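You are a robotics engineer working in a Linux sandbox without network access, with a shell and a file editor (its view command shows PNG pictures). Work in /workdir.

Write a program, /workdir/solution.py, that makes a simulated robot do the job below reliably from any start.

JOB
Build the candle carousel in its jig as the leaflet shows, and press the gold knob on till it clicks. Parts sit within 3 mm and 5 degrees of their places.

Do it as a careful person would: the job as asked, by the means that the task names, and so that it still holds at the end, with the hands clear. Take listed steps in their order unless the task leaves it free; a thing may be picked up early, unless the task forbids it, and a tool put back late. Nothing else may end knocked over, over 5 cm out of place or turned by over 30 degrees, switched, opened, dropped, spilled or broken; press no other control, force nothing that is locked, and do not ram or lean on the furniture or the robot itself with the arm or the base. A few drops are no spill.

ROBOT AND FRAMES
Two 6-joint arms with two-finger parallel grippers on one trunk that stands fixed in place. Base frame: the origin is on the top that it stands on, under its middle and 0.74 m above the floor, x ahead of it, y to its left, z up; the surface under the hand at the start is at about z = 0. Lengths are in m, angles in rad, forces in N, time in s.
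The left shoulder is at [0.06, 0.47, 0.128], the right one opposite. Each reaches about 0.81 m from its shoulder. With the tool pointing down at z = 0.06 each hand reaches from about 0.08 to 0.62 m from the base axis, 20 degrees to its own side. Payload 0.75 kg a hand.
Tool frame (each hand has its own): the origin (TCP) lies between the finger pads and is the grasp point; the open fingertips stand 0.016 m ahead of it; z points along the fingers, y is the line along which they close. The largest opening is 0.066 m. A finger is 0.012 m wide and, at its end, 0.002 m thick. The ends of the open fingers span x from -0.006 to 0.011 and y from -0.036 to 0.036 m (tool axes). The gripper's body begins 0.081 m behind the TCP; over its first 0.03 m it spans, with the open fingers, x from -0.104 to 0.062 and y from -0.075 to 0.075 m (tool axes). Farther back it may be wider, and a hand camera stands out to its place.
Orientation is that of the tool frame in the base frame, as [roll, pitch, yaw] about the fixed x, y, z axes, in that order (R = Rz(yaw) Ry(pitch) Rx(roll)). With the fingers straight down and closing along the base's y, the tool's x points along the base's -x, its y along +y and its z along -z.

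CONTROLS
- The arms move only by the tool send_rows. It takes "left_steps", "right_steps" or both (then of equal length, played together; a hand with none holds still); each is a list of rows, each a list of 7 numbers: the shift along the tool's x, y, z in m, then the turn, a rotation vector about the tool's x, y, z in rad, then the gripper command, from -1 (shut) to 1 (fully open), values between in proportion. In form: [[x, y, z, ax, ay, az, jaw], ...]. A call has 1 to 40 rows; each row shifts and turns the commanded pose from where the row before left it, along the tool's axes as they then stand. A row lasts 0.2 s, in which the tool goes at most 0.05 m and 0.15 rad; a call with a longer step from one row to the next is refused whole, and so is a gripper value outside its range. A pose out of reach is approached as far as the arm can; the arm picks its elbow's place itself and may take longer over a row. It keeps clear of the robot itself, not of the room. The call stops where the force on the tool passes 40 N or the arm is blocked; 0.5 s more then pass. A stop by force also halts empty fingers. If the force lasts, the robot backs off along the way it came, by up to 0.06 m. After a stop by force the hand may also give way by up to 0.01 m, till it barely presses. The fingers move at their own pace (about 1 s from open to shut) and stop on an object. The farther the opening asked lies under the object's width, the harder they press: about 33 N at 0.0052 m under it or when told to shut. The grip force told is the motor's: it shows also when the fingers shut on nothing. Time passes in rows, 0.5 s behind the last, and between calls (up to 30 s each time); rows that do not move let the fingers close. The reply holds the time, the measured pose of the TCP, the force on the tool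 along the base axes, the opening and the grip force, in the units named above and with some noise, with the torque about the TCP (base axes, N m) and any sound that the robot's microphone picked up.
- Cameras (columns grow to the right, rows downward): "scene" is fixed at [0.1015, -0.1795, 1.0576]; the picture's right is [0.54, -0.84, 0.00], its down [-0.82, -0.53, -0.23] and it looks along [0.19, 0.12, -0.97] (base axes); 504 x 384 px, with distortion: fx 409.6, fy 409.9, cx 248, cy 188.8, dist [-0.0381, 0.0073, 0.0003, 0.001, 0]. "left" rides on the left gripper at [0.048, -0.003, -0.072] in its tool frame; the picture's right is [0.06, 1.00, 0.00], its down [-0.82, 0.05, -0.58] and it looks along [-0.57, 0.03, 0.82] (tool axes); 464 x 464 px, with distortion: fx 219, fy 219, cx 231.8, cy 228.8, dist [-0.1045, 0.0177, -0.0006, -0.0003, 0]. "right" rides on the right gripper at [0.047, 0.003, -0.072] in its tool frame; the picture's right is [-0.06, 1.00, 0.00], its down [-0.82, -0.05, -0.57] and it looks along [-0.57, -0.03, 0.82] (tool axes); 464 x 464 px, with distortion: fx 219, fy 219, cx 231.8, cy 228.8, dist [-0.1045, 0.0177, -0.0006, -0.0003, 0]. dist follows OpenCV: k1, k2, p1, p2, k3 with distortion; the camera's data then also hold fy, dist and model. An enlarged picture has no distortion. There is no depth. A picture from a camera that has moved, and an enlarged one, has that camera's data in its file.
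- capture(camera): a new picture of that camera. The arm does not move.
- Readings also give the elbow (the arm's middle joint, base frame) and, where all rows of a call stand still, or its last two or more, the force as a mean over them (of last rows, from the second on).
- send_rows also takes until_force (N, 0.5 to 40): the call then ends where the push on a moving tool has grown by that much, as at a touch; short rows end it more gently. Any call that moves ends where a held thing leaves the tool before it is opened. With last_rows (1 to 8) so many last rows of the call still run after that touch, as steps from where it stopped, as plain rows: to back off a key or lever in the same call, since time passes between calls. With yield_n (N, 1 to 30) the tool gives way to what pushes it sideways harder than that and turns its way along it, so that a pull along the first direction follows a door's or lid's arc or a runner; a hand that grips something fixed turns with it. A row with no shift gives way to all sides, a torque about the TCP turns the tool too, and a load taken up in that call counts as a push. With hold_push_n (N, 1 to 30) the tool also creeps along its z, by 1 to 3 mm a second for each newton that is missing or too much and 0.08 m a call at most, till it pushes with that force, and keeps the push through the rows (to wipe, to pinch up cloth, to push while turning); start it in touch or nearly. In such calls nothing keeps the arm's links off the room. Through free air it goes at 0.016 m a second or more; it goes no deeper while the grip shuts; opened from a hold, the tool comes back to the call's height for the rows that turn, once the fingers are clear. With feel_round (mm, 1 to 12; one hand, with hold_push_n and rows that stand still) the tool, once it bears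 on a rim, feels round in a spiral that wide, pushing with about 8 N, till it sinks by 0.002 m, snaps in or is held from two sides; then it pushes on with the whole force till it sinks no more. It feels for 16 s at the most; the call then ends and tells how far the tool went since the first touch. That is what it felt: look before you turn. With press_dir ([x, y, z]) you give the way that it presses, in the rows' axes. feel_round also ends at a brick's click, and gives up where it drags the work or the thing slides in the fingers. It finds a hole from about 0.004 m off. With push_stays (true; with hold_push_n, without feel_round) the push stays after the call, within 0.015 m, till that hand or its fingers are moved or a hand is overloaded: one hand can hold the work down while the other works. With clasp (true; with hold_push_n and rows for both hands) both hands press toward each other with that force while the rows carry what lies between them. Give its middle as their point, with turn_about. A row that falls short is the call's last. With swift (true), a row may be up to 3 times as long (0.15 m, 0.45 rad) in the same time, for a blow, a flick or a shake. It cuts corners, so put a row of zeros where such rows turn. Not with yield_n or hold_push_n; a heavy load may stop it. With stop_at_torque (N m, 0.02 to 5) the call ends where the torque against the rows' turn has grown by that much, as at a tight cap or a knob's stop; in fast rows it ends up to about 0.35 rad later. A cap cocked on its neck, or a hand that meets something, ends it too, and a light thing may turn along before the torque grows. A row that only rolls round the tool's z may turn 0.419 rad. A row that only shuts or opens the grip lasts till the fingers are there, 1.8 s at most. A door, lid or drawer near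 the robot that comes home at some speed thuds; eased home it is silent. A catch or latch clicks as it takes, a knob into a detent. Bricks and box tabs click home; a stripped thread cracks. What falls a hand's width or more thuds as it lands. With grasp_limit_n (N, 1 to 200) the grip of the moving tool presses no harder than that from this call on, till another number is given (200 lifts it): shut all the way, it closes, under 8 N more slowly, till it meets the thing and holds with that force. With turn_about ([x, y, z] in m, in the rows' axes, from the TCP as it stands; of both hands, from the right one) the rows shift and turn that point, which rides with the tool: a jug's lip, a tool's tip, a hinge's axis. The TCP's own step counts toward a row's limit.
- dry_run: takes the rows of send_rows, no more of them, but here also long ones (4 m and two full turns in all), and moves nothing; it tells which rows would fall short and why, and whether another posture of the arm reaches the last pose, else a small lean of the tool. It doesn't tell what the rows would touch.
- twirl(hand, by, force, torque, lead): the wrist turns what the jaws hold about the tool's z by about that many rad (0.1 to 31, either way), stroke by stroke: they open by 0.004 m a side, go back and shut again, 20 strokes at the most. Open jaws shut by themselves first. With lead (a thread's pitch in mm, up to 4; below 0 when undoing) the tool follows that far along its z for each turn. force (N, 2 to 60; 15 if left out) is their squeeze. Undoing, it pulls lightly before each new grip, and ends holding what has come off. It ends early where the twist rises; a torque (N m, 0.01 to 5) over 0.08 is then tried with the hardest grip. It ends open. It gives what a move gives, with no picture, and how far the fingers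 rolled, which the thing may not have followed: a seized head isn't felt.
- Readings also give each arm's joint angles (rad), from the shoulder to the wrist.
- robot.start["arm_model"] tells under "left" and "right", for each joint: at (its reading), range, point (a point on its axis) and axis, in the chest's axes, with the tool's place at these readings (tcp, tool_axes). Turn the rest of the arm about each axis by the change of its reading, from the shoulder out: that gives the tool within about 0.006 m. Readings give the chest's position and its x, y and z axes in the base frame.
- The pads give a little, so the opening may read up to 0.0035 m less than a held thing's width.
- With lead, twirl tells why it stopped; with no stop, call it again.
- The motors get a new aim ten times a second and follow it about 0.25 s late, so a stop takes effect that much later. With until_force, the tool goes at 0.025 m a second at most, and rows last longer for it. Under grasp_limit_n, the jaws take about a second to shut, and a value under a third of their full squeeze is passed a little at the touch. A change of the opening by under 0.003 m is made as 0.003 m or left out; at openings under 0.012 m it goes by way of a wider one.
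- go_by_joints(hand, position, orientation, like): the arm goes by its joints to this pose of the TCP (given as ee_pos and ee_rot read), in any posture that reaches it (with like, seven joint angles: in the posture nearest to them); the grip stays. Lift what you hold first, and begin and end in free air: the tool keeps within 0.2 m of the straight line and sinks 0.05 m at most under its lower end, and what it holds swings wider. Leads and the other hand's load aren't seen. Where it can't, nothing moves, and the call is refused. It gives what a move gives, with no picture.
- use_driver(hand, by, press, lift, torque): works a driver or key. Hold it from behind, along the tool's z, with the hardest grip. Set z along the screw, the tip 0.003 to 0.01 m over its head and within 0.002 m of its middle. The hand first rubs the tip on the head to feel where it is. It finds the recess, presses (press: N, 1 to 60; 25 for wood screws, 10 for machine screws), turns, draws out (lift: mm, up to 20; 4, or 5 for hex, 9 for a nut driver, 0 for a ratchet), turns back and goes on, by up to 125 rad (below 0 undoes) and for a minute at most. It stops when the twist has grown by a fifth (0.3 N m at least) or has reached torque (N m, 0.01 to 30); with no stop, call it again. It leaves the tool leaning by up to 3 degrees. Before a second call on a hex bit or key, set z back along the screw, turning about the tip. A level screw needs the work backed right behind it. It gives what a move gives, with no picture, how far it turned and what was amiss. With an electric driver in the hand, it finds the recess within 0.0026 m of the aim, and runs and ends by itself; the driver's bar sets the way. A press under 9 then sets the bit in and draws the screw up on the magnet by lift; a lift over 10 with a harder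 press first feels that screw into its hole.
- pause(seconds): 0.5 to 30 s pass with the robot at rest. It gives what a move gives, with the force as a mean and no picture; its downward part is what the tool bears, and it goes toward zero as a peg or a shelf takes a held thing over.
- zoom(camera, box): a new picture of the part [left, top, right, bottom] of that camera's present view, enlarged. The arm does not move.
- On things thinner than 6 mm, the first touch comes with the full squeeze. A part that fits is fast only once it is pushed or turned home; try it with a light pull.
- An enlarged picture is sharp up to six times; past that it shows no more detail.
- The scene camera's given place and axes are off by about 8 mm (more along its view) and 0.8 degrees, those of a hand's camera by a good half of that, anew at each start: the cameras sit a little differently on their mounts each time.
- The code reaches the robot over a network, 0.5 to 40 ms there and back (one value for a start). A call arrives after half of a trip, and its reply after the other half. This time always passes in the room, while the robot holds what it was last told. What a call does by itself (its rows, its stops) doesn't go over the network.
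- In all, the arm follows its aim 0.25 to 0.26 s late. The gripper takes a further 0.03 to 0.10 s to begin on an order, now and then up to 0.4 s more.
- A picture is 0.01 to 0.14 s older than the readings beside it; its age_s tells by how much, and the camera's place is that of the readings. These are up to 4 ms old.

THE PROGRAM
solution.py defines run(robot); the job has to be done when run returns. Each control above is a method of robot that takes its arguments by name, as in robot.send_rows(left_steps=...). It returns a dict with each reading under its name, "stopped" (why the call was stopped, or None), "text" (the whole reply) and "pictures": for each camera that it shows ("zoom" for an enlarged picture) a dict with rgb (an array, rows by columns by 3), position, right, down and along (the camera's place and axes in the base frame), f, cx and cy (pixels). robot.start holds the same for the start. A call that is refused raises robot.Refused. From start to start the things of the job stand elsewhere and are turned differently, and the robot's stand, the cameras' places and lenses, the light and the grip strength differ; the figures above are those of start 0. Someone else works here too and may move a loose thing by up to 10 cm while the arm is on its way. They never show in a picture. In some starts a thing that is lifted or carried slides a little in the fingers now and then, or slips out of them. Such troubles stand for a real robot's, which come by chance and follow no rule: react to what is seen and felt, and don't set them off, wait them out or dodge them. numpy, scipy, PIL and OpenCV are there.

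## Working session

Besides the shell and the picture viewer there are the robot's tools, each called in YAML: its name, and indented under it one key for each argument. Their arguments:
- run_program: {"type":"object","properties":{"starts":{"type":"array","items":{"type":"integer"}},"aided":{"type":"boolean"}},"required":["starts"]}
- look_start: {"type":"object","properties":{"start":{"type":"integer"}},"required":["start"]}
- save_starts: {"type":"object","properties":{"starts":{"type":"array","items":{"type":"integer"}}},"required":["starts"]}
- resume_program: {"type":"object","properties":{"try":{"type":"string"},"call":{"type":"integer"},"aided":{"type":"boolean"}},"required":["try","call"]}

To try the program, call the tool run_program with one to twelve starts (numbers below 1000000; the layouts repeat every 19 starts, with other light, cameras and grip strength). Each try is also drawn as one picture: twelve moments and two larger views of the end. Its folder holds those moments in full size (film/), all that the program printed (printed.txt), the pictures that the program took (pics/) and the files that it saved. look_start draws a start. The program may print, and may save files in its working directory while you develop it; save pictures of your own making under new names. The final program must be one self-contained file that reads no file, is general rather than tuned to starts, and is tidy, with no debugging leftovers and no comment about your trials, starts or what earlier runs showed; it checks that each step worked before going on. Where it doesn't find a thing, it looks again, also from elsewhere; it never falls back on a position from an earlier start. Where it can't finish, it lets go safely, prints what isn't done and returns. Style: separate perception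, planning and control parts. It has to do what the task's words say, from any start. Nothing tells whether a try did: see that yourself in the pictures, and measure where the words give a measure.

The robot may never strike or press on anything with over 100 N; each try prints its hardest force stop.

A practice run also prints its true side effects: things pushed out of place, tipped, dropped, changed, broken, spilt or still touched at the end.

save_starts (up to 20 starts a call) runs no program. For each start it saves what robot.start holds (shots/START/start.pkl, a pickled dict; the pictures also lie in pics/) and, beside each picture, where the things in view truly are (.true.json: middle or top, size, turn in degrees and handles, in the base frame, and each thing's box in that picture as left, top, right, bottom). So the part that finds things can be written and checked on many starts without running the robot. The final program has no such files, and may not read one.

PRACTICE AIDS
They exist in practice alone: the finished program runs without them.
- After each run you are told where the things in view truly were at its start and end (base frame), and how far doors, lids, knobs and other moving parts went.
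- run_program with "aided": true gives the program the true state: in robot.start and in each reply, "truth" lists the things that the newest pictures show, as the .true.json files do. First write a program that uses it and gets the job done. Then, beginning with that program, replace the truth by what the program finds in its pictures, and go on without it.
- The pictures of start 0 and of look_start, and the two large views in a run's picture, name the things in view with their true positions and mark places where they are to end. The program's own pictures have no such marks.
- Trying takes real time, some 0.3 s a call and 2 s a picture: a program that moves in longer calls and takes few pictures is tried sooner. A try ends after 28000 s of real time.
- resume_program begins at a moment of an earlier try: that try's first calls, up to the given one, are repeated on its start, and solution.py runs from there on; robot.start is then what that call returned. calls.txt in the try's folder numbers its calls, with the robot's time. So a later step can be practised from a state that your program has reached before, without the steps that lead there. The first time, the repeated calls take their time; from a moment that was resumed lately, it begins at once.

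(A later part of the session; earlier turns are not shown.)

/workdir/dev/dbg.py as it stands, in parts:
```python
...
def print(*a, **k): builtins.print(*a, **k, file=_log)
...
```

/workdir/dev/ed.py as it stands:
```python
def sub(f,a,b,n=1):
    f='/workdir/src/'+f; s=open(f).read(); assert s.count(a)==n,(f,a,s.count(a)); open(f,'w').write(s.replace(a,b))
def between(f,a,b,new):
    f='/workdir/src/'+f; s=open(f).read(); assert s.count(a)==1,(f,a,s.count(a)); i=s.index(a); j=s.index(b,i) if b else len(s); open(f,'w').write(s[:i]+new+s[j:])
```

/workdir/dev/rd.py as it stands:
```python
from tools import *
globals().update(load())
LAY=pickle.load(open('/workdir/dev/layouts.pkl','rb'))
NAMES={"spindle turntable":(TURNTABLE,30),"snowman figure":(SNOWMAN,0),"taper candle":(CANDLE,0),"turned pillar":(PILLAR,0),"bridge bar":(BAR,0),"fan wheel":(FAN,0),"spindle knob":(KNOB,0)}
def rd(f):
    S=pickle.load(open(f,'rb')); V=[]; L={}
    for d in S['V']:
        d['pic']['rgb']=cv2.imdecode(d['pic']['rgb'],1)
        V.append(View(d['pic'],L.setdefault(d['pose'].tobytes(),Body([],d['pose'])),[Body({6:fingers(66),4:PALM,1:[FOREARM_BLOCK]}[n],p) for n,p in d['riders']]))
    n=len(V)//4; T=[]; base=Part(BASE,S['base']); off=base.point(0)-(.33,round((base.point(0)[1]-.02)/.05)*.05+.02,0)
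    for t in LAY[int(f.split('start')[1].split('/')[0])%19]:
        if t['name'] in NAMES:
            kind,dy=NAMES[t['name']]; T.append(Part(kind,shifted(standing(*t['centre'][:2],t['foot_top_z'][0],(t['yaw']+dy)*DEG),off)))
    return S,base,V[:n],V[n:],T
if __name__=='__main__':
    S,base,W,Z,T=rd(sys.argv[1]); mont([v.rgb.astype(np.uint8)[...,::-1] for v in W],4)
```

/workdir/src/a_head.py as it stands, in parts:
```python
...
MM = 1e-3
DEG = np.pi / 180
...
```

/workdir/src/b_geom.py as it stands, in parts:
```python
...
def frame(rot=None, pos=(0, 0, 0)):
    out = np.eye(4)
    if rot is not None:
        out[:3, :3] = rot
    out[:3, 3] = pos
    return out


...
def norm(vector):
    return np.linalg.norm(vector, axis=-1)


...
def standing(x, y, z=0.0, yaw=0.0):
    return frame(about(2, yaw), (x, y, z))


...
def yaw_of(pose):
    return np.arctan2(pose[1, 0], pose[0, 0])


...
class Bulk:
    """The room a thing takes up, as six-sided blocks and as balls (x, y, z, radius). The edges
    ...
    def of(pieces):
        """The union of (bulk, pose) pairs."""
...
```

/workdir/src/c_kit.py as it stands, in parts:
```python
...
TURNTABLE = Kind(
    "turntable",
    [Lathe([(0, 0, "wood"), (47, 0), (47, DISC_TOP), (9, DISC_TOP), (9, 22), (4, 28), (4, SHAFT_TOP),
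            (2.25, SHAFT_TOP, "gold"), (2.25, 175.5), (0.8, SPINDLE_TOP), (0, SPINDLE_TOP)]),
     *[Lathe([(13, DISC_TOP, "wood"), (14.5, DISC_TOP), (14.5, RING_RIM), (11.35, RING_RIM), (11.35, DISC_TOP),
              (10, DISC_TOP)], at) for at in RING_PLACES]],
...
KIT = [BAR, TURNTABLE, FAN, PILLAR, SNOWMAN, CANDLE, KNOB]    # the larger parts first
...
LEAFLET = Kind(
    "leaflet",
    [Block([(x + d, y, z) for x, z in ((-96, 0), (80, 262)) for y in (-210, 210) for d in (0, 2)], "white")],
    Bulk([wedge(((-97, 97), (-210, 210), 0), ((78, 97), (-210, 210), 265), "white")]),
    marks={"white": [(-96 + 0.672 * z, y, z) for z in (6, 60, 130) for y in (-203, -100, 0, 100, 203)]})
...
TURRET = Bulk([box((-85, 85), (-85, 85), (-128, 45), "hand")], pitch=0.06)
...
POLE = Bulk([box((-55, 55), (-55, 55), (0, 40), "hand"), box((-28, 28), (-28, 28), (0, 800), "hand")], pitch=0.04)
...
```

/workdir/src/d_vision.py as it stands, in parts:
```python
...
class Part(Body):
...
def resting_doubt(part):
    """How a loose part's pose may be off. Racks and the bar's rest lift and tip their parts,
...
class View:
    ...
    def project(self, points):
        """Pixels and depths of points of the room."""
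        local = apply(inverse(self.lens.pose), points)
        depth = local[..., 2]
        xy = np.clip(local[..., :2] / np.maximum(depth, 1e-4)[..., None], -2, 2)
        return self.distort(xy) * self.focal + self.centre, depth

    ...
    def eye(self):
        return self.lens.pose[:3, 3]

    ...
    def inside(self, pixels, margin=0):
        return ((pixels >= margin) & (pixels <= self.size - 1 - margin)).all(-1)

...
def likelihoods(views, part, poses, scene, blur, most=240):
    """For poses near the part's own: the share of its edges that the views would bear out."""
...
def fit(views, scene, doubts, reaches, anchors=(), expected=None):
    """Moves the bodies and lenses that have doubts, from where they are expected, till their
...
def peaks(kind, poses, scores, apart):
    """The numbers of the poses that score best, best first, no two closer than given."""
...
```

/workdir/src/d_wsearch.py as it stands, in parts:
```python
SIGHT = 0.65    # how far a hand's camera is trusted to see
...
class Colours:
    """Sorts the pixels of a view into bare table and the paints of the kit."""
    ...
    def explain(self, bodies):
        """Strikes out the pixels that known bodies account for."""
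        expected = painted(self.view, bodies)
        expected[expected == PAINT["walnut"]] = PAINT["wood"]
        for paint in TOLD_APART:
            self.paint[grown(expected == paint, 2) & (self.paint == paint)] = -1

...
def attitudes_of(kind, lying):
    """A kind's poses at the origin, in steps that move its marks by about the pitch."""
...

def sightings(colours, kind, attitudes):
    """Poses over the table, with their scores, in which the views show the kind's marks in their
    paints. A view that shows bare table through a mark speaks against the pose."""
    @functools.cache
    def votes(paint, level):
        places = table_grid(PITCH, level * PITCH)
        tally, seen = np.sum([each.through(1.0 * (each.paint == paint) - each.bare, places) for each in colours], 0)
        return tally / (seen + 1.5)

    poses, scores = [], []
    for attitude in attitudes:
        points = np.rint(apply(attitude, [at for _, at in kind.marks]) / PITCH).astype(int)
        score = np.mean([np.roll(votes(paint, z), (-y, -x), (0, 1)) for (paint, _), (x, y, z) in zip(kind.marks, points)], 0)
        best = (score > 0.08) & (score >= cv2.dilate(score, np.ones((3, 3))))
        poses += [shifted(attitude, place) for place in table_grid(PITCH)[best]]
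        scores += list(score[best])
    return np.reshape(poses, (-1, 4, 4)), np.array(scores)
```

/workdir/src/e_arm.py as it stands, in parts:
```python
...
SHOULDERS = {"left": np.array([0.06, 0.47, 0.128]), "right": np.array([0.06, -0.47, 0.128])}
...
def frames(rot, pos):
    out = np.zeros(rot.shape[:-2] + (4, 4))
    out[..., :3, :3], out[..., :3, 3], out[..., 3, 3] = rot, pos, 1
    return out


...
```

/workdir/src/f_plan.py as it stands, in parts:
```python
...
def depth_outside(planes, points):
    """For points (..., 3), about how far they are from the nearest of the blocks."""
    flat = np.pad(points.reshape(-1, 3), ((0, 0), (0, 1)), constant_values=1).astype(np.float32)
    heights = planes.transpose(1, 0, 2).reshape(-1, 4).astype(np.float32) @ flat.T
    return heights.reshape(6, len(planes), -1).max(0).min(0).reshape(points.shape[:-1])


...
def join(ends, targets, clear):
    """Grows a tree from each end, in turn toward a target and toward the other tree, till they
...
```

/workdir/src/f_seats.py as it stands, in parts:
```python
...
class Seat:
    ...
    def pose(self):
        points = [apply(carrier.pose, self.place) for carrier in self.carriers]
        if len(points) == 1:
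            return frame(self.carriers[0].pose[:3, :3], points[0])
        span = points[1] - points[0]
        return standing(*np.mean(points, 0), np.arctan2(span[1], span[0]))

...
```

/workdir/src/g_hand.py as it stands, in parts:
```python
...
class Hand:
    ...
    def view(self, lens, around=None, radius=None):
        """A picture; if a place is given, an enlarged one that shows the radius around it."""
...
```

run_program:
  starts: [0,1,2,4,7,9,13,15,17,18]

```text
start 0: the program ran to its end; ended at 179 s after 108 calls; force stops 0; side effects: none; picture: runs/025_start0/film.png
truly, at the start (base frame, m): spindle turntable middle [0.285, 0.243, 0.089], turned -144.0 degrees; snowman figure middle [0.509, 0.026, 0.028], turned -11.0 degrees; snowman figure middle [0.475, -0.105, 0.028], turned -14.0 degrees; snowman figure middle [0.263, 0.069, 0.028], turned -56.0 degrees; taper candle middle [0.46, -0.272, 0.038], turned -90.0 degrees; taper candle middle [0.46, -0.327, 0.038], turned -90.0 degrees; taper candle middle [0.46, -0.382, 0.038], turned -90.0 degrees; taper candle middle [0.46, -0.437, 0.038], turned -90.0 degrees; turned pillar middle [0.385, 0.093, 0.082], turned -90.0 degrees; turned pillar middle [0.385, 0.027, 0.082], turned -90.0 degrees; bridge bar middle [0.448, 0.226, 0.006], turned 49.0 degrees; fan wheel middle [0.161, -0.322, 0.013], turned -86.0 degrees; spindle knob middle [0.154, -0.149, 0.018], turned 63.0 degrees; carousel base middle [0.33, -0.13, 0.024], turned -90.0 degrees; ball knob middle [0.352, 0.335, 0.01], turned 0.0 degrees; ball knob middle [0.296, 0.335, 0.01], turned 0.0 degrees
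truly, at the end (base frame, m): spindle turntable middle [0.285, 0.243, 0.089], turned -144.0 degrees; snowman figure middle [0.509, 0.026, 0.028], turned -11.0 degrees; snowman figure middle [0.475, -0.105, 0.028], turned -14.0 degrees; snowman figure middle [0.263, 0.069, 0.028], turned -56.0 degrees; taper candle middle [0.46, -0.272, 0.038], turned -90.0 degrees; taper candle middle [0.46, -0.327, 0.038], turned -90.0 degrees; taper candle middle [0.46, -0.382, 0.038], turned -90.0 degrees; taper candle middle [0.46, -0.437, 0.038], turned -90.0 degrees; turned pillar middle [0.385, 0.093, 0.082], turned -90.0 degrees; turned pillar middle [0.385, 0.027, 0.082], turned -90.0 degrees; bridge bar middle [0.448, 0.226, 0.006], turned 49.0 degrees; fan wheel middle [0.161, -0.322, 0.013], turned -86.0 degrees; spindle knob middle [0.154, -0.149, 0.018], turned 63.0 degrees; square top frame middle [0.3, 0.46, 0.017], turned -90.0 degrees; ball knob middle [0.352, 0.335, 0.01], turned 0.0 degrees; ball knob middle [0.296, 0.335, 0.01], turned 0.0 degrees

start 1: the program ran to its end; ended at 166 s after 107 calls; force stops 0; side effects: none; picture: runs/025_start1/film.png
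truly, at the start (base frame, m): spindle turntable middle [0.348, 0.397, 0.089], turned 91.0 degrees; snowman figure middle [0.404, 0.3, 0.028], turned -46.0 degrees; snowman figure middle [0.151, 0.069, 0.028], turned -35.0 degrees; snowman figure middle [0.49, -0.071, 0.028], turned -41.0 degrees; taper candle middle [0.46, -0.122, 0.038], turned -90.0 degrees; taper candle middle [0.46, -0.177, 0.038], turned -90.0 degrees; taper candle middle [0.46, -0.232, 0.038], turned -90.0 degrees; taper candle middle [0.46, -0.287, 0.038], turned -90.0 degrees; turned pillar middle [0.385, 0.243, 0.082], turned -90.0 degrees; turned pillar middle [0.385, 0.177, 0.082], turned -90.0 degrees; bridge bar middle [0.132, 0.232, 0.006], turned -92.0 degrees; fan wheel middle [0.192, -0.249, 0.013], turned 151.0 degrees; spindle knob middle [0.537, -0.007, 0.018], turned 115.0 degrees; carousel base middle [0.33, 0.02, 0.024], turned -90.0 degrees; ball knob middle [0.408, 0.485, 0.01], turned 0.0 degrees; ball knob middle [0.352, 0.485, 0.01], turned 0.0 degrees
truly, at the end (base frame, m): spindle turntable middle [0.348, 0.397, 0.089], turned 91.0 degrees; snowman figure middle [0.404, 0.3, 0.028], turned -46.0 degrees; snowman figure middle [0.151, 0.069, 0.028], turned -35.0 degrees; snowman figure middle [0.49, -0.071, 0.028], turned -41.0 degrees; taper candle middle [0.46, -0.122, 0.038], turned -90.0 degrees; taper candle middle [0.46, -0.177, 0.038], turned -90.0 degrees; taper candle middle [0.46, -0.232, 0.038], turned -90.0 degrees; taper candle middle [0.46, -0.287, 0.038], turned -90.0 degrees; turned pillar middle [0.385, 0.243, 0.082], turned -90.0 degrees; turned pillar middle [0.385, 0.177, 0.082], turned -90.0 degrees; bridge bar middle [0.132, 0.232, 0.006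], turned -92.0 degrees; fan wheel middle [0.192, -0.249, 0.013], turned 151.0 degrees; spindle knob middle [0.537, -0.007, 0.018], turned 115.0 degrees; ball knob middle [0.352, 0.485, 0.01], turned 0.0 degrees; ball knob middle [0.296, 0.485, 0.01], turned 0.0 degrees; ball knob middle [0.408, 0.485, 0.01], turned 0.0 degrees

start 2: the program ran to its end; ended at 170 s after 107 calls; force stops 0; side effects: none; picture: runs/025_start2/film.png
truly, at the start (base frame, m): spindle turntable middle [0.124, -0.016, 0.089], turned 31.0 degrees; snowman figure middle [0.282, 0.163, 0.028], turned 33.0 degrees; snowman figure middle [0.318, 0.252, 0.028], turned 74.0 degrees; snowman figure middle [0.182, 0.156, 0.028], turned 19.0 degrees; taper candle middle [0.46, -0.172, 0.038], turned -90.0 degrees; taper candle middle [0.46, -0.227, 0.038], turned -90.0 degrees; taper candle middle [0.46, -0.282, 0.038], turned -90.0 degrees; taper candle middle [0.46, -0.337, 0.038], turned -90.0 degrees; turned pillar middle [0.385, 0.193, 0.082], turned -90.0 degrees; turned pillar middle [0.385, 0.127, 0.082], turned -90.0 degrees; bridge bar middle [0.515, 0.222, 0.006], turned 115.0 degrees; fan wheel middle [0.283, -0.298, 0.013], turned -136.0 degrees; spindle knob middle [0.527, 0.003, 0.018], turned -47.0 degrees; carousel base middle [0.33, -0.03, 0.024], turned -90.0 degrees; carousel leaflet middle [0.679, -0.03, 0.133], turned -90.0 degrees; ball knob middle [0.352, 0.435, 0.01], turned 0.0 degrees
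truly, at the end (base frame, m): spindle turntable middle [0.124, -0.016, 0.089], turned 31.0 degrees; snowman figure middle [0.282, 0.163, 0.028], turned 33.0 degrees; snowman figure middle [0.318, 0.252, 0.028], turned 74.0 degrees; snowman figure middle [0.182, 0.156, 0.028], turned 19.0 degrees; taper candle middle [0.46, -0.172, 0.038], turned -90.0 degrees; taper candle middle [0.46, -0.227, 0.038], turned -90.0 degrees; taper candle middle [0.46, -0.282, 0.038], turned -90.0 degrees; taper candle middle [0.46, -0.337, 0.038], turned -90.0 degrees; turned pillar middle [0.385, 0.193, 0.082], turned -90.0 degrees; turned pillar middle [0.385, 0.127, 0.082], turned -90.0 degrees; bridge bar middle [0.515, 0.222, 0.006], turned 115.0 degrees; fan wheel middle [0.283, -0.298, 0.013], turned -136.0 degrees; spindle knob middle [0.527, 0.003, 0.018], turned -47.0 degrees; ball knob middle [0.352, 0.435, 0.01], turned 0.0 degrees; ball knob middle [0.296, 0.435, 0.01], turned 0.0 degrees; ball knob middle [0.408, 0.435, 0.01], turned 0.0 degrees

start 4: the program ran to its end; ended at 161 s after 105 calls; force stops 0; side effects: none; picture: runs/025_start4/film.png
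truly, at the start (base frame, m): spindle turntable middle [0.111, -0.172, 0.089], turned -161.0 degrees; snowman figure middle [0.263, 0.14, 0.028], turned -45.0 degrees; snowman figure middle [0.295, 0.089, 0.028], turned -119.0 degrees; snowman figure middle [0.089, -0.064, 0.028], turned 42.0 degrees; taper candle middle [0.46, -0.322, 0.038], turned -90.0 degrees; taper candle middle [0.46, -0.377, 0.038], turned -90.0 degrees; taper candle middle [0.46, -0.432, 0.038], turned -90.0 degrees; taper candle middle [0.46, -0.487, 0.038], turned -90.0 degrees; turned pillar middle [0.385, 0.043, 0.082], turned -90.0 degrees; turned pillar middle [0.385, -0.023, 0.082], turned -90.0 degrees; bridge bar middle [0.506, -0.155, 0.006], turned -64.0 degrees; fan wheel middle [0.298, -0.491, 0.013], turned -100.0 degrees; spindle knob middle [0.197, -0.27, 0.018], turned 63.0 degrees; carousel base middle [0.33, -0.18, 0.024], turned -90.0 degrees; ball knob middle [0.296, 0.285, 0.01], turned 0.0 degrees; ball knob middle [0.24, 0.285, 0.01], turned 0.0 degrees
truly, at the end (base frame, m): spindle turntable middle [0.111, -0.172, 0.089], turned -161.0 degrees; snowman figure middle [0.263, 0.14, 0.028], turned -45.0 degrees; snowman figure middle [0.295, 0.089, 0.028], turned -119.0 degrees; snowman figure middle [0.089, -0.064, 0.028], turned 42.0 degrees; taper candle middle [0.46, -0.322, 0.038], turned -90.0 degrees; taper candle middle [0.46, -0.377, 0.038], turned -90.0 degrees; taper candle middle [0.46, -0.432, 0.038], turned -90.0 degrees; taper candle middle [0.46, -0.487, 0.038], turned -90.0 degrees; turned pillar middle [0.385, 0.043, 0.082], turned -90.0 degrees; turned pillar middle [0.385, -0.023, 0.082], turned -90.0 degrees; bridge bar middle [0.506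, -0.155, 0.006], turned -64.0 degrees; fan wheel middle [0.298, -0.491, 0.013], turned -100.0 degrees; spindle knob middle [0.197, -0.27, 0.018], turned 63.0 degrees; square top frame middle [0.3, 0.41, 0.017], turned -90.0 degrees; tin roof middle [0.465, 0.41, 0.035], turned -90.0 degrees; ball knob middle [0.296, 0.285, 0.01], turned 0.0 degrees

start 7: the program ran to its end; ended at 165 s after 107 calls; force stops 0; side effects: none; picture: runs/025_start7/film.png
truly, at the start (base frame, m): spindle turntable middle [0.39, 0.247, 0.089], turned -72.0 degrees; snowman figure middle [0.133, -0.037, 0.028], turned 124.0 degrees; snowman figure middle [0.173, -0.107, 0.028], turned -123.0 degrees; snowman figure middle [0.206, 0.266, 0.028], turned 128.0 degrees; taper candle middle [0.46, -0.222, 0.038], turned -90.0 degrees; taper candle middle [0.46, -0.277, 0.038], turned -90.0 degrees; taper candle middle [0.46, -0.332, 0.038], turned -90.0 degrees; taper candle middle [0.46, -0.387, 0.038], turned -90.0 degrees; turned pillar middle [0.385, 0.143, 0.082], turned -90.0 degrees; turned pillar middle [0.385, 0.077, 0.082], turned -90.0 degrees; bridge bar middle [0.522, 0.139, 0.006], turned 99.0 degrees; fan wheel middle [0.249, -0.355, 0.013], turned -28.0 degrees; spindle knob middle [0.477, -0.126, 0.018], turned 62.0 degrees; carousel base middle [0.33, -0.08, 0.024], turned -90.0 degrees; ball knob middle [0.352, 0.385, 0.01], turned 0.0 degrees; ball knob middle [0.408, 0.385, 0.01], turned 0.0 degrees
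truly, at the end (base frame, m): spindle turntable middle [0.39, 0.247, 0.089], turned -72.0 degrees; snowman figure middle [0.133, -0.037, 0.028], turned 124.0 degrees; snowman figure middle [0.173, -0.107, 0.028], turned -123.0 degrees; snowman figure middle [0.206, 0.266, 0.028], turned 128.0 degrees; taper candle middle [0.46, -0.222, 0.038], turned -90.0 degrees; taper candle middle [0.46, -0.277, 0.038], turned -90.0 degrees; taper candle middle [0.46, -0.332, 0.038], turned -90.0 degrees; taper candle middle [0.46, -0.387, 0.038], turned -90.0 degrees; turned pillar middle [0.385, 0.143, 0.082], turned -90.0 degrees; turned pillar middle [0.385, 0.077, 0.082], turned -90.0 degrees; bridge bar middle [0.522, 0.139, 0.006], turned 99.0 degrees; fan wheel middle [0.249, -0.355, 0.013], turned -28.0 degrees; spindle knob middle [0.477, -0.126, 0.018], turned 62.0 degrees; square top frame middle [0.3, 0.51, 0.017], turned -90.0 degrees; ball knob middle [0.296, 0.385, 0.01], turned 0.0 degrees; ball knob middle [0.352, 0.385, 0.01], turned 0.0 degrees

start 9: the program ran to its end; ended at 168 s after 108 calls; force stops 0; side effects: none; picture: runs/025_start9/film.png
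truly, at the start (base frame, m): spindle turntable middle [0.279, 0.198, 0.089], turned 76.0 degrees; snowman figure middle [0.134, 0.191, 0.028], turned -109.0 degrees; snowman figure middle [0.12, 0.132, 0.028], turned -149.0 degrees; snowman figure middle [0.476, 0.009, 0.028], turned 158.0 degrees; taper candle middle [0.46, -0.122, 0.038], turned -90.0 degrees; taper candle middle [0.46, -0.177, 0.038], turned -90.0 degrees; taper candle middle [0.46, -0.232, 0.038], turned -90.0 degrees; taper candle middle [0.46, -0.287, 0.038], turned -90.0 degrees; turned pillar middle [0.385, 0.243, 0.082], turned -90.0 degrees; turned pillar middle [0.385, 0.177, 0.082], turned -90.0 degrees; bridge bar middle [0.476, 0.391, 0.006], turned -29.0 degrees; fan wheel middle [0.264, -0.221, 0.013], turned 29.0 degrees; spindle knob middle [0.434, 0.155, 0.018], turned 144.0 degrees; carousel base middle [0.33, 0.02, 0.024], turned -90.0 degrees; ball knob middle [0.352, 0.485, 0.01], turned 0.0 degrees; ball knob middle [0.408, 0.485, 0.01], turned 0.0 degrees
truly, at the end (base frame, m): spindle turntable middle [0.279, 0.198, 0.089], turned 76.0 degrees; snowman figure middle [0.134, 0.191, 0.028], turned -109.0 degrees; snowman figure middle [0.12, 0.132, 0.028], turned -149.0 degrees; snowman figure middle [0.476, 0.009, 0.028], turned 158.0 degrees; taper candle middle [0.46, -0.122, 0.038], turned -90.0 degrees; taper candle middle [0.46, -0.177, 0.038], turned -90.0 degrees; taper candle middle [0.46, -0.232, 0.038], turned -90.0 degrees; taper candle middle [0.46, -0.287, 0.038], turned -90.0 degrees; turned pillar middle [0.385, 0.243, 0.082], turned -90.0 degrees; turned pillar middle [0.385, 0.177, 0.082], turned -90.0 degrees; bridge bar middle [0.476, 0.391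, 0.006], turned -29.0 degrees; fan wheel middle [0.264, -0.221, 0.013], turned 29.0 degrees; spindle knob middle [0.434, 0.155, 0.018], turned 144.0 degrees; ball knob middle [0.352, 0.485, 0.01], turned 0.0 degrees; ball knob middle [0.296, 0.485, 0.01], turned 0.0 degrees; ball knob middle [0.408, 0.485, 0.01], turned 0.0 degrees

start 13: the program ran to its end; ended at 179 s after 109 calls; force stops 0; side effects: none; picture: runs/025_start13/film.png
truly, at the start (base frame, m): spindle turntable middle [0.097, 0.167, 0.089], turned -137.0 degrees; snowman figure middle [0.296, 0.075, 0.028], turned 151.0 degrees; snowman figure middle [0.388, 0.229, 0.028], turned -132.0 degrees; snowman figure middle [0.347, 0.319, 0.028], turned -161.0 degrees; taper candle middle [0.46, -0.222, 0.038], turned -90.0 degrees; taper candle middle [0.46, -0.277, 0.038], turned -90.0 degrees; taper candle middle [0.46, -0.332, 0.038], turned -90.0 degrees; taper candle middle [0.46, -0.387, 0.038], turned -90.0 degrees; turned pillar middle [0.385, 0.143, 0.082], turned -90.0 degrees; turned pillar middle [0.385, 0.077, 0.082], turned -90.0 degrees; bridge bar middle [0.483, 0.161, 0.018], turned 111.0 degrees; fan wheel middle [0.241, -0.351, 0.013], turned 101.0 degrees; spindle knob middle [0.459, -0.099, 0.018], turned -87.0 degrees; carousel base middle [0.33, -0.08, 0.024], turned -90.0 degrees; ball knob middle [0.352, 0.385, 0.01], turned 0.0 degrees; ball knob middle [0.408, 0.385, 0.01], turned 0.0 degrees
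truly, at the end (base frame, m): spindle turntable middle [0.097, 0.167, 0.089], turned -137.0 degrees; snowman figure middle [0.296, 0.075, 0.028], turned 151.0 degrees; snowman figure middle [0.388, 0.229, 0.028], turned -132.0 degrees; snowman figure middle [0.347, 0.319, 0.028], turned -161.0 degrees; taper candle middle [0.46, -0.222, 0.038], turned -90.0 degrees; taper candle middle [0.46, -0.277, 0.038], turned -90.0 degrees; taper candle middle [0.46, -0.332, 0.038], turned -90.0 degrees; taper candle middle [0.46, -0.387, 0.038], turned -90.0 degrees; turned pillar middle [0.385, 0.143, 0.082], turned -90.0 degrees; turned pillar middle [0.385, 0.077, 0.082], turned -90.0 degrees; bridge bar middle [0.483, 0.161, 0.018], turned 111.0 degrees; fan wheel middle [0.241, -0.351, 0.013], turned 101.0 degrees; spindle knob middle [0.459, -0.099, 0.018], turned -87.0 degrees; square top frame middle [0.3, 0.51, 0.017], turned -90.0 degrees; ball knob middle [0.352, 0.385, 0.01], turned 0.0 degrees; ball knob middle [0.296, 0.385, 0.01], turned 0.0 degrees

start 15: the program ran to its end; ended at 197 s after 117 calls; force stops 0; side effects: none; picture: runs/025_start15/film.png
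truly, at the start (base frame, m): spindle turntable middle [0.132, -0.038, 0.089], turned 43.0 degrees; snowman figure middle [0.255, 0.089, 0.028], turned 93.0 degrees; snowman figure middle [0.255, -0.035, 0.028], turned -174.0 degrees; snowman figure middle [0.523, -0.189, 0.028], turned 28.0 degrees; taper candle middle [0.46, -0.322, 0.038], turned -90.0 degrees; taper candle middle [0.46, -0.377, 0.038], turned -90.0 degrees; taper candle middle [0.46, -0.432, 0.038], turned -90.0 degrees; taper candle middle [0.46, -0.487, 0.038], turned -90.0 degrees; turned pillar middle [0.385, 0.043, 0.082], turned -90.0 degrees; turned pillar middle [0.385, -0.023, 0.082], turned -90.0 degrees; bridge bar middle [0.498, 0.135, 0.006], turned 13.0 degrees; fan wheel middle [0.272, -0.424, 0.013], turned -157.0 degrees; spindle knob middle [0.472, -0.133, 0.018], turned 146.0 degrees; tin roof middle [0.465, 0.41, 0.035], turned -90.0 degrees; square top frame middle [0.3, 0.41, 0.017], turned -90.0 degrees; lantern base middle [0.32, 0.61, 0.015], turned -90.0 degrees
truly, at the end (base frame, m): spindle turntable middle [0.132, -0.038, 0.089], turned 43.0 degrees; snowman figure middle [0.255, 0.089, 0.028], turned 93.0 degrees; snowman figure middle [0.255, -0.035, 0.028], turned -174.0 degrees; snowman figure middle [0.523, -0.189, 0.028], turned 28.0 degrees; taper candle middle [0.46, -0.322, 0.038], turned -90.0 degrees; taper candle middle [0.46, -0.377, 0.038], turned -90.0 degrees; taper candle middle [0.46, -0.432, 0.038], turned -90.0 degrees; taper candle middle [0.46, -0.487, 0.038], turned -90.0 degrees; turned pillar middle [0.385, 0.043, 0.082], turned -90.0 degrees; turned pillar middle [0.385, -0.023, 0.082], turned -90.0 degrees; bridge bar middle [0.498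, 0.135, 0.006], turned 13.0 degrees; fan wheel middle [0.272, -0.424, 0.013], turned -157.0 degrees; spindle knob middle [0.472, -0.133, 0.018], turned 146.0 degrees; square top frame middle [0.3, 0.41, 0.017], turned -90.0 degrees; lantern base middle [0.32, 0.61, 0.015], turned -90.0 degrees; tin roof middle [0.465, 0.41, 0.035], turned -90.0 degrees

start 17: the program ran to its end; ended at 187 s after 111 calls; force stops 0; side effects: none; picture: runs/025_start17/film.png
truly, at the start (base frame, m): spindle turntable middle [0.24, 0.224, 0.089], turned 59.0 degrees; snowman figure middle [0.341, 0.313, 0.028], turned 26.0 degrees; snowman figure middle [0.475, 0.065, 0.028], turned -61.0 degrees; snowman figure middle [0.285, 0.405, 0.028], turned -80.0 degrees; taper candle middle [0.46, -0.122, 0.038], turned -90.0 degrees; taper candle middle [0.46, -0.177, 0.038], turned -90.0 degrees; taper candle middle [0.46, -0.232, 0.038], turned -90.0 degrees; taper candle middle [0.46, -0.287, 0.038], turned -90.0 degrees; turned pillar middle [0.385, 0.243, 0.082], turned -90.0 degrees; turned pillar middle [0.385, 0.177, 0.082], turned -90.0 degrees; bridge bar middle [0.486, 0.278, 0.018], turned -122.0 degrees; fan wheel middle [0.19, -0.248, 0.013], turned 38.0 degrees; spindle knob middle [0.363, -0.217, 0.018], turned -167.0 degrees; carousel base middle [0.33, 0.02, 0.024], turned -90.0 degrees; carousel leaflet middle [0.631, -0.046, 0.133], turned -83.0 degrees; ball knob middle [0.296, 0.485, 0.01], turned 0.0 degrees
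truly, at the end (base frame, m): spindle turntable middle [0.24, 0.224, 0.089], turned 59.0 degrees; snowman figure middle [0.341, 0.313, 0.028], turned 26.0 degrees; snowman figure middle [0.475, 0.065, 0.028], turned -61.0 degrees; snowman figure middle [0.285, 0.405, 0.028], turned -80.0 degrees; taper candle middle [0.46, -0.122, 0.038], turned -90.0 degrees; taper candle middle [0.46, -0.177, 0.038], turned -90.0 degrees; taper candle middle [0.46, -0.232, 0.038], turned -90.0 degrees; taper candle middle [0.46, -0.287, 0.038], turned -90.0 degrees; turned pillar middle [0.385, 0.243, 0.082], turned -90.0 degrees; turned pillar middle [0.385, 0.177, 0.082], turned -90.0 degrees; bridge bar middle [0.486, 0.278, 0.018], turned -122.0 degrees; fan wheel middle [0.19, -0.248, 0.013], turned 38.0 degrees; spindle knob middle [0.363, -0.217, 0.018], turned -167.0 degrees; ball knob middle [0.296, 0.485, 0.01], turned 0.0 degrees; ball knob middle [0.352, 0.485, 0.01], turned 0.0 degrees; ball knob middle [0.24, 0.485, 0.01], turned 0.0 degrees

start 18: the program ran to its end; ended at 173 s after 109 calls; force stops 0; side effects: none; picture: runs/025_start18/film.png
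truly, at the start (base frame, m): spindle turntable middle [0.19, 0.122, 0.089], turned -90.0 degrees; snowman figure middle [0.162, -0.126, 0.028], turned -138.0 degrees; snowman figure middle [0.272, 0.214, 0.028], turned 151.0 degrees; snowman figure middle [0.167, -0.06, 0.028], turned 91.0 degrees; taper candle middle [0.46, -0.272, 0.038], turned -90.0 degrees; taper candle middle [0.46, -0.327, 0.038], turned -90.0 degrees; taper candle middle [0.46, -0.382, 0.038], turned -90.0 degrees; taper candle middle [0.46, -0.437, 0.038], turned -90.0 degrees; turned pillar middle [0.385, 0.093, 0.082], turned -90.0 degrees; turned pillar middle [0.385, 0.027, 0.082], turned -90.0 degrees; bridge bar middle [0.498, -0.019, 0.013], turned 113.0 degrees; fan wheel middle [0.186, -0.333, 0.013], turned -176.0 degrees; spindle knob middle [0.526, -0.214, 0.018], turned 91.0 degrees; carousel base middle [0.33, -0.13, 0.024], turned -90.0 degrees; ball knob middle [0.352, 0.335, 0.01], turned 0.0 degrees; ball knob middle [0.296, 0.335, 0.01], turned 0.0 degrees
truly, at the end (base frame, m): spindle turntable middle [0.19, 0.122, 0.089], turned -90.0 degrees; snowman figure middle [0.162, -0.126, 0.028], turned -138.0 degrees; snowman figure middle [0.272, 0.214, 0.028], turned 151.0 degrees; snowman figure middle [0.167, -0.06, 0.028], turned 91.0 degrees; taper candle middle [0.46, -0.272, 0.038], turned -90.0 degrees; taper candle middle [0.46, -0.327, 0.038], turned -90.0 degrees; taper candle middle [0.46, -0.382, 0.038], turned -90.0 degrees; taper candle middle [0.46, -0.437, 0.038], turned -90.0 degrees; turned pillar middle [0.385, 0.093, 0.082], turned -90.0 degrees; turned pillar middle [0.385, 0.027, 0.082], turned -90.0 degrees; bridge bar middle [0.498, -0.019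, 0.013], turned 113.0 degrees; fan wheel middle [0.186, -0.333, 0.013], turned -176.0 degrees; spindle knob middle [0.526, -0.214, 0.018], turned 91.0 degrees; square top frame middle [0.3, 0.46, 0.017], turned -90.0 degrees; ball knob middle [0.296, 0.335, 0.01], turned 0.0 degrees; ball knob middle [0.352, 0.335, 0.01], turned 0.0 degrees
```

```bash
cd /workdir/dev; python3 - <<'E'
from ed import *
sub('d_wsearch.py','def sightings(colours, kind, attitudes):','def sightings(colours, kind, attitudes, fixed):')
sub('d_wsearch.py','''        return tally / (seen + 1.5)
''','''        return tally / (seen + 1.5) - (depth_outside(fixed.planes, places) < 0)
''')
open('/workdir/src/d_wsearch.py','a').write('''

def examine(views, kind, pose, scene):
    """A part of that kind, fitted to the nearest views from about the given pose."""
    part = Part(kind, pose)
    sights = {view: view.project(part.middle) for view in views}
    views = sorted((view for view, (pixel, depth) in sights.items() if 0.05 < depth < SIGHT
                    and view.inside(pixel, -0.5 * kind.size / depth * view.focal[0])), key=lambda view: sights[view][1])[:8]
    shifts = frames(np.broadcast_to(np.eye(3), (81, 3, 3)), [(x, y, 0) for x, y in np.ndindex(9, 9)])
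    shifts[:, :2, 3] = (shifts[:, :2, 3] - 4) * 1.5 * MM
    turns = [pose @ standing(0, 0, 0, yaw) for yaw in (np.arange(0, 120, 12) * DEG if kind is TURNTABLE else [0])]
    scores = [likelihoods(views, Part(kind, turned), shifts @ turned, scene, 1.5, most=100) for turned in turns]
    best = np.unravel_index(np.argmax(scores), np.shape(scores))
    part.pose = shifts[best[1]] @ turns[best[0]]
    part.score = np.max(scores)
    fit(views, scene, {part: resting_doubt(part)}, (6, 4, 3))
    return part
''')
E
cat > z9.py <<'E'
from rd import *
for f in sorted(glob.glob('/workdir/runs/025*/round.pkl'))[int(sys.argv[1]):int(sys.argv[2])]:
    S,base,W,Z,T=rd(f); t=time.time(); C=[Colours(v) for v in W]
    for c in C: c.explain([base])
    F=[(POLE,frame())]+[(TURRET,frame(pos=p)) for p in SHOULDERS.values()]
    print(f[14:25],len(W),f"{time.time()-t:.0f}s"); scene=[base]
    for kind in [LEAFLET]+KIT:
        t=time.time(); poses,scores=sightings(C,kind,attitudes_of(kind,False),Bulk.of(F)); out=[]
        P=list(itertools.islice(peaks(kind,poses,scores,.2 if kind is LEAFLET else .015),30))
        for q in T:
            if q.kind is kind:
                r=[k for k,i in enumerate(P) if norm(Part(kind,poses[i]).middle-q.middle)<.012]
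                out.append(f"#{r[0]}" if r else '--')
        for i in P[:kind.count+2]:
            p=examine(W if kind is LEAFLET else Z,kind,poses[i],scene); d=min([norm(q.middle-p.middle) for q in T if q.kind is kind]+[9])
            out.append(f"{scores[i]*100:.0f}/{p.score*100:.0f}/{p.support*100:.0f}"+(f"[{d/MM:.0f}]" if d<.015 else '')+(str(p.pose[:2,3])+f'{yaw_of(p.pose)/DEG:.0f}' if kind is LEAFLET else ''))
            if kind is LEAFLET and scores[i]>.3: F.append((kind.bulk,p.pose)); scene.append(p)
        print(f"  {kind.name[:3]} {time.time()-t:.0f}s",' '.join(out))
        scene+=[q for q in T if q.kind is kind]
        for c in C: c.explain([q for q in scene if q.kind is kind])
E
sed -i 's/^    marks={"white": \[(-96\(.*\)})$/    count=2, marks={"white": [(-96\1}, period=20)/' ../src/c_kit.py; grep -n "count=2, marks={\"white" ../src/c_kit.py; (python3 z9.py 0 2 > /tmp/a.txt & python3 z9.py 2 4 > /tmp/b.txt; wait; cat /tmp/a.txt /tmp/b.txt)
```

```text
122:    count=2, marks={"white": [(-96 + 0.672 * z, y, z) for z in (6, 60, 130) for y in (-203, -100, 0, 100, 203)]}, period=20)
025_start0/ 10 12s
  lea 1s 61/44/54[ 0.67 -0.1 ]-0 59/10/25[ 0.02 -0.11]0 32/15/3[ 0.68 -0.3 ]0 32/-5/5[0.04 0.09]-7
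  bar 1s #0 59/73/91[2] 44/39/58 37/43/61
  tur 6s #0 61/37/73[1] 41/-1/9 41/-1/10
  fan 1s #0 79/30/62[2] 43/4/19 41/1/13
  pil 2s #1 #0 65/20/50[1] 63/14/45[2] 60/-10/8 60/-9/10
  sno 2s #1 #2 #0 52/55/65[1] 52/47/50[2] 47/51/59[1] 44/4/9 40/8/15
  can 1s #3 #0 #1 #2 69/49/64[2] 67/52/70[2] 67/54/69[2] 66/52/69[1]
  kno 1s #0 77/56/73[1]
025_start1/ 10 10s
  lea 1s 60/56/75[0.67 0.03]-0 58/12/28[0.02 0.03]0 31/12/1[0.68 0.23]1 30/17/2[ 0.68 -0.17]-3
  bar 1s #0 53/64/93[1] 51/42/58 47/65/93[1]
  tur 5s #1 43/-3/7 39/37/64[1] 38/-4/4
  fan 1s #0 71/38/74[2] 35/1/16 35/6/22
  pil 1s #0 #1 67/9/34[5] 66/9/30[3] 65/3/7 64/5/10
  sno 2s #10 #0 #2 56/60/69[1] 54/0/10 50/50/54[2] 47/8/14 43/-4/4
  can 1s #3 #2 #1 #0 70/57/74[3] 68/57/70[3] 66/52/67[3] 65/50/60[2]
  kno 0s #0 81/59/76[1]
025_start13 10 12s
  lea 1s 66/20/55[ 0.64 -0.08]-0 59/9/25[ 0.02 -0.09]1 32/3/8[0.67 0.13]6 31/12/3[ 0.65 -0.27]-4
  bar 2s #0 54/35/78[2] 46/20/43 45/22/57[5]
  tur 5s #0 48/46/70[3] 38/-4/8 36/-4/6
  fan 1s #0 77/30/54[1] 34/7/23 30/10/24
  pil 2s #0 #5 64/11/43[3] 63/-6/12 62/-7/10 60/-14/13
  sno 2s #2 #3 #0 57/57/60[2] 51/4/11 47/53/50[1] 47/52/59[2] 46/-1/0
  can 1s #1 #0 #2 #3 65/53/64[2] 65/56/74[3] 60/56/68[1] 60/54/68[2]
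  kno 0s #0 82/57/60[2]
025_start15 10 10s
  lea 2s 27/-9/4[ 0.65 -0.24]8 22/-5/7[ 0.02 -0.14]-3 19/2/14[ 0.59 -0.04]-7 18/-10/4[ 0.23 -0.21]9
  bar 1s -- 26/22/57 24/18/33 21/4/18
  tur 4s -- 36/-6/10 35/-5/7 34/-6/9
  fan 1s -- 20/10/27 17/1/12 10/-0/10
  pil 1s -- -- 63/-7/9 59/-12/11 59/-11/8 58/-9/9
  sno 1s -- -- -- 55/1/5 48/26/35 46/1/6 46/0/3 45/3/7
  can 2s -- -- -- -- 27/-2/14 11/-3/6 10/3/9 10/-3/3 9/-0/12
  kno 1s -- 21/1/13 10/-3/20 9/-1/14
```

```bash
cd /workdir/dev; cut -c1-150 ../runs/025_start15/log.txt; cat fm.py; python3 fm.py 025_start15 1 2 3 4 5 6 7 8
```

```text
  fit 1 fit_base: lens 0.71 [17.24  1.35  9.79  0.42  1.2  -2.76]; base 0.71
  fit 2 fit_base: lens 0.74 [12.61 -3.96  7.17  1.12  0.38 -2.33]; base 0.74
  fit 3 calibrate: lens 0.77 [ 1.66  0.08 -1.84 -0.12  0.33 -0.18]; base 0.77
  fit 4 study_fingers: lens 0.91 [-0.15  0.28  0.38 -0.02  0.01  0.  ]; fingers 0.91
  fit 5 calibrate: lens 0.76 [-0.66 -1.11 -1.35  0.2  -0.06  0.02]; base 0.76
  fit 6 study_fingers: lens 0.75 [-0.58  1.3   0.56 -0.08  0.02  0.38]; fingers 0.75
  fit 7 calibrate: lens 0.81 [ 0.53  0.18 -2.   -0.14 -0.11 -0.12]; base 0.81
  fit 8 study_fingers: lens 0.87 [-0.73  0.28  0.45  0.05 -0.    0.17]; fingers 0.87
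  fit 9 calibrate: lens 0.72 [-0.38 -1.87 -0.79  0.08 -0.03 -0.1 ]; base 0.72
  fit 10 calibrate: lens 0.79 [ 0.51 -1.06 -0.78  0.06  0.1  -0.15]; base 0.79
  fit 11 calibrate: lens 0.78 [ 0.83 -1.7  -2.13 -0.1  -0.06 -0.07]; base 0.78
  fit 12 fit_base: lens 0.94 [ -8.24 -19.7   -5.77   3.29  -0.44  -4.93]; base 0.94
  fit 13 fit_base: lens 0.84 [ -7.77 -19.27  -5.85   3.23  -0.37  -4.87]; base 0.84
  fit 14 calibrate: lens 0.06 [ 2.89 -2.22 -0.41  0.51  0.56  0.21]; base 0.06
  fit 15 study_fingers: lens 0.89 [-0.58  0.21  0.15 -0.13 -0.39 -0.06]; fingers 0.89
  fit 16 calibrate: lens 0.05 [-2.57 -3.16 -1.16  0.74 -0.56 -0.92]; base 0.05
  fit 17 study_fingers: lens 0.98 [ 0.51  0.57  0.61 -0.36  0.42 -0.23]; fingers 0.98
  fit 18 calibrate: lens 0.02 [-1.11  0.48 -1.37 -0.13  0.06 -0.53]; base 0.02
  fit 19 study_fingers: lens 0.94 [-0.65 -0.17  0.31  0.01 -0.43 -0.25]; fingers 0.94
  fit 20 calibrate: lens 0.04 [ 0.69  0.08  3.19 -0.34  0.39  1.74]; base 0.04
  fit 21 calibrate: lens 0.03 [ 2.22 -0.65  2.48 -0.11  0.14 -0.15]; base 0.03
  fit 22 calibrate: lens 0.03 [ 0.13 -0.42 -0.83  0.1  -0.03 -0.46]; base 0.03
  fit 23 calibrate: lens 0.06 [-1.66 -0.46 -1.88  0.09 -0.29 -0.23]; base 0.06
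  fit 24 calibrate: lens 0.01 [-0.38 -0.27 -4.64 -0.14  0.26 -0.52]; base 0.01
  fit 25 calibrate: lens 0.04 [-0.77  1.27  1.06 -0.32 -0.11 -0.82]; base 0.04
  fit 26 calibrate: lens 0.02 [-1.34  0.87 -4.18 -0.16 -0.14 -0.67]; base 0.02
cal 132.4
looked 197.0
DONE
import sys,cv2,numpy as np
run=sys.argv[1]; ims=[cv2.imread(f'/workdir/runs/{run}/fit{int(n):03d}.jpg') for n in sys.argv[2:]]
W=max(i.shape[1] for i in ims)
cv2.imwrite('/workdir/out/m.png',np.vstack([np.pad(i,((0,0),(0,W-i.shape[1]),(0,0))) for i in ims]))
```

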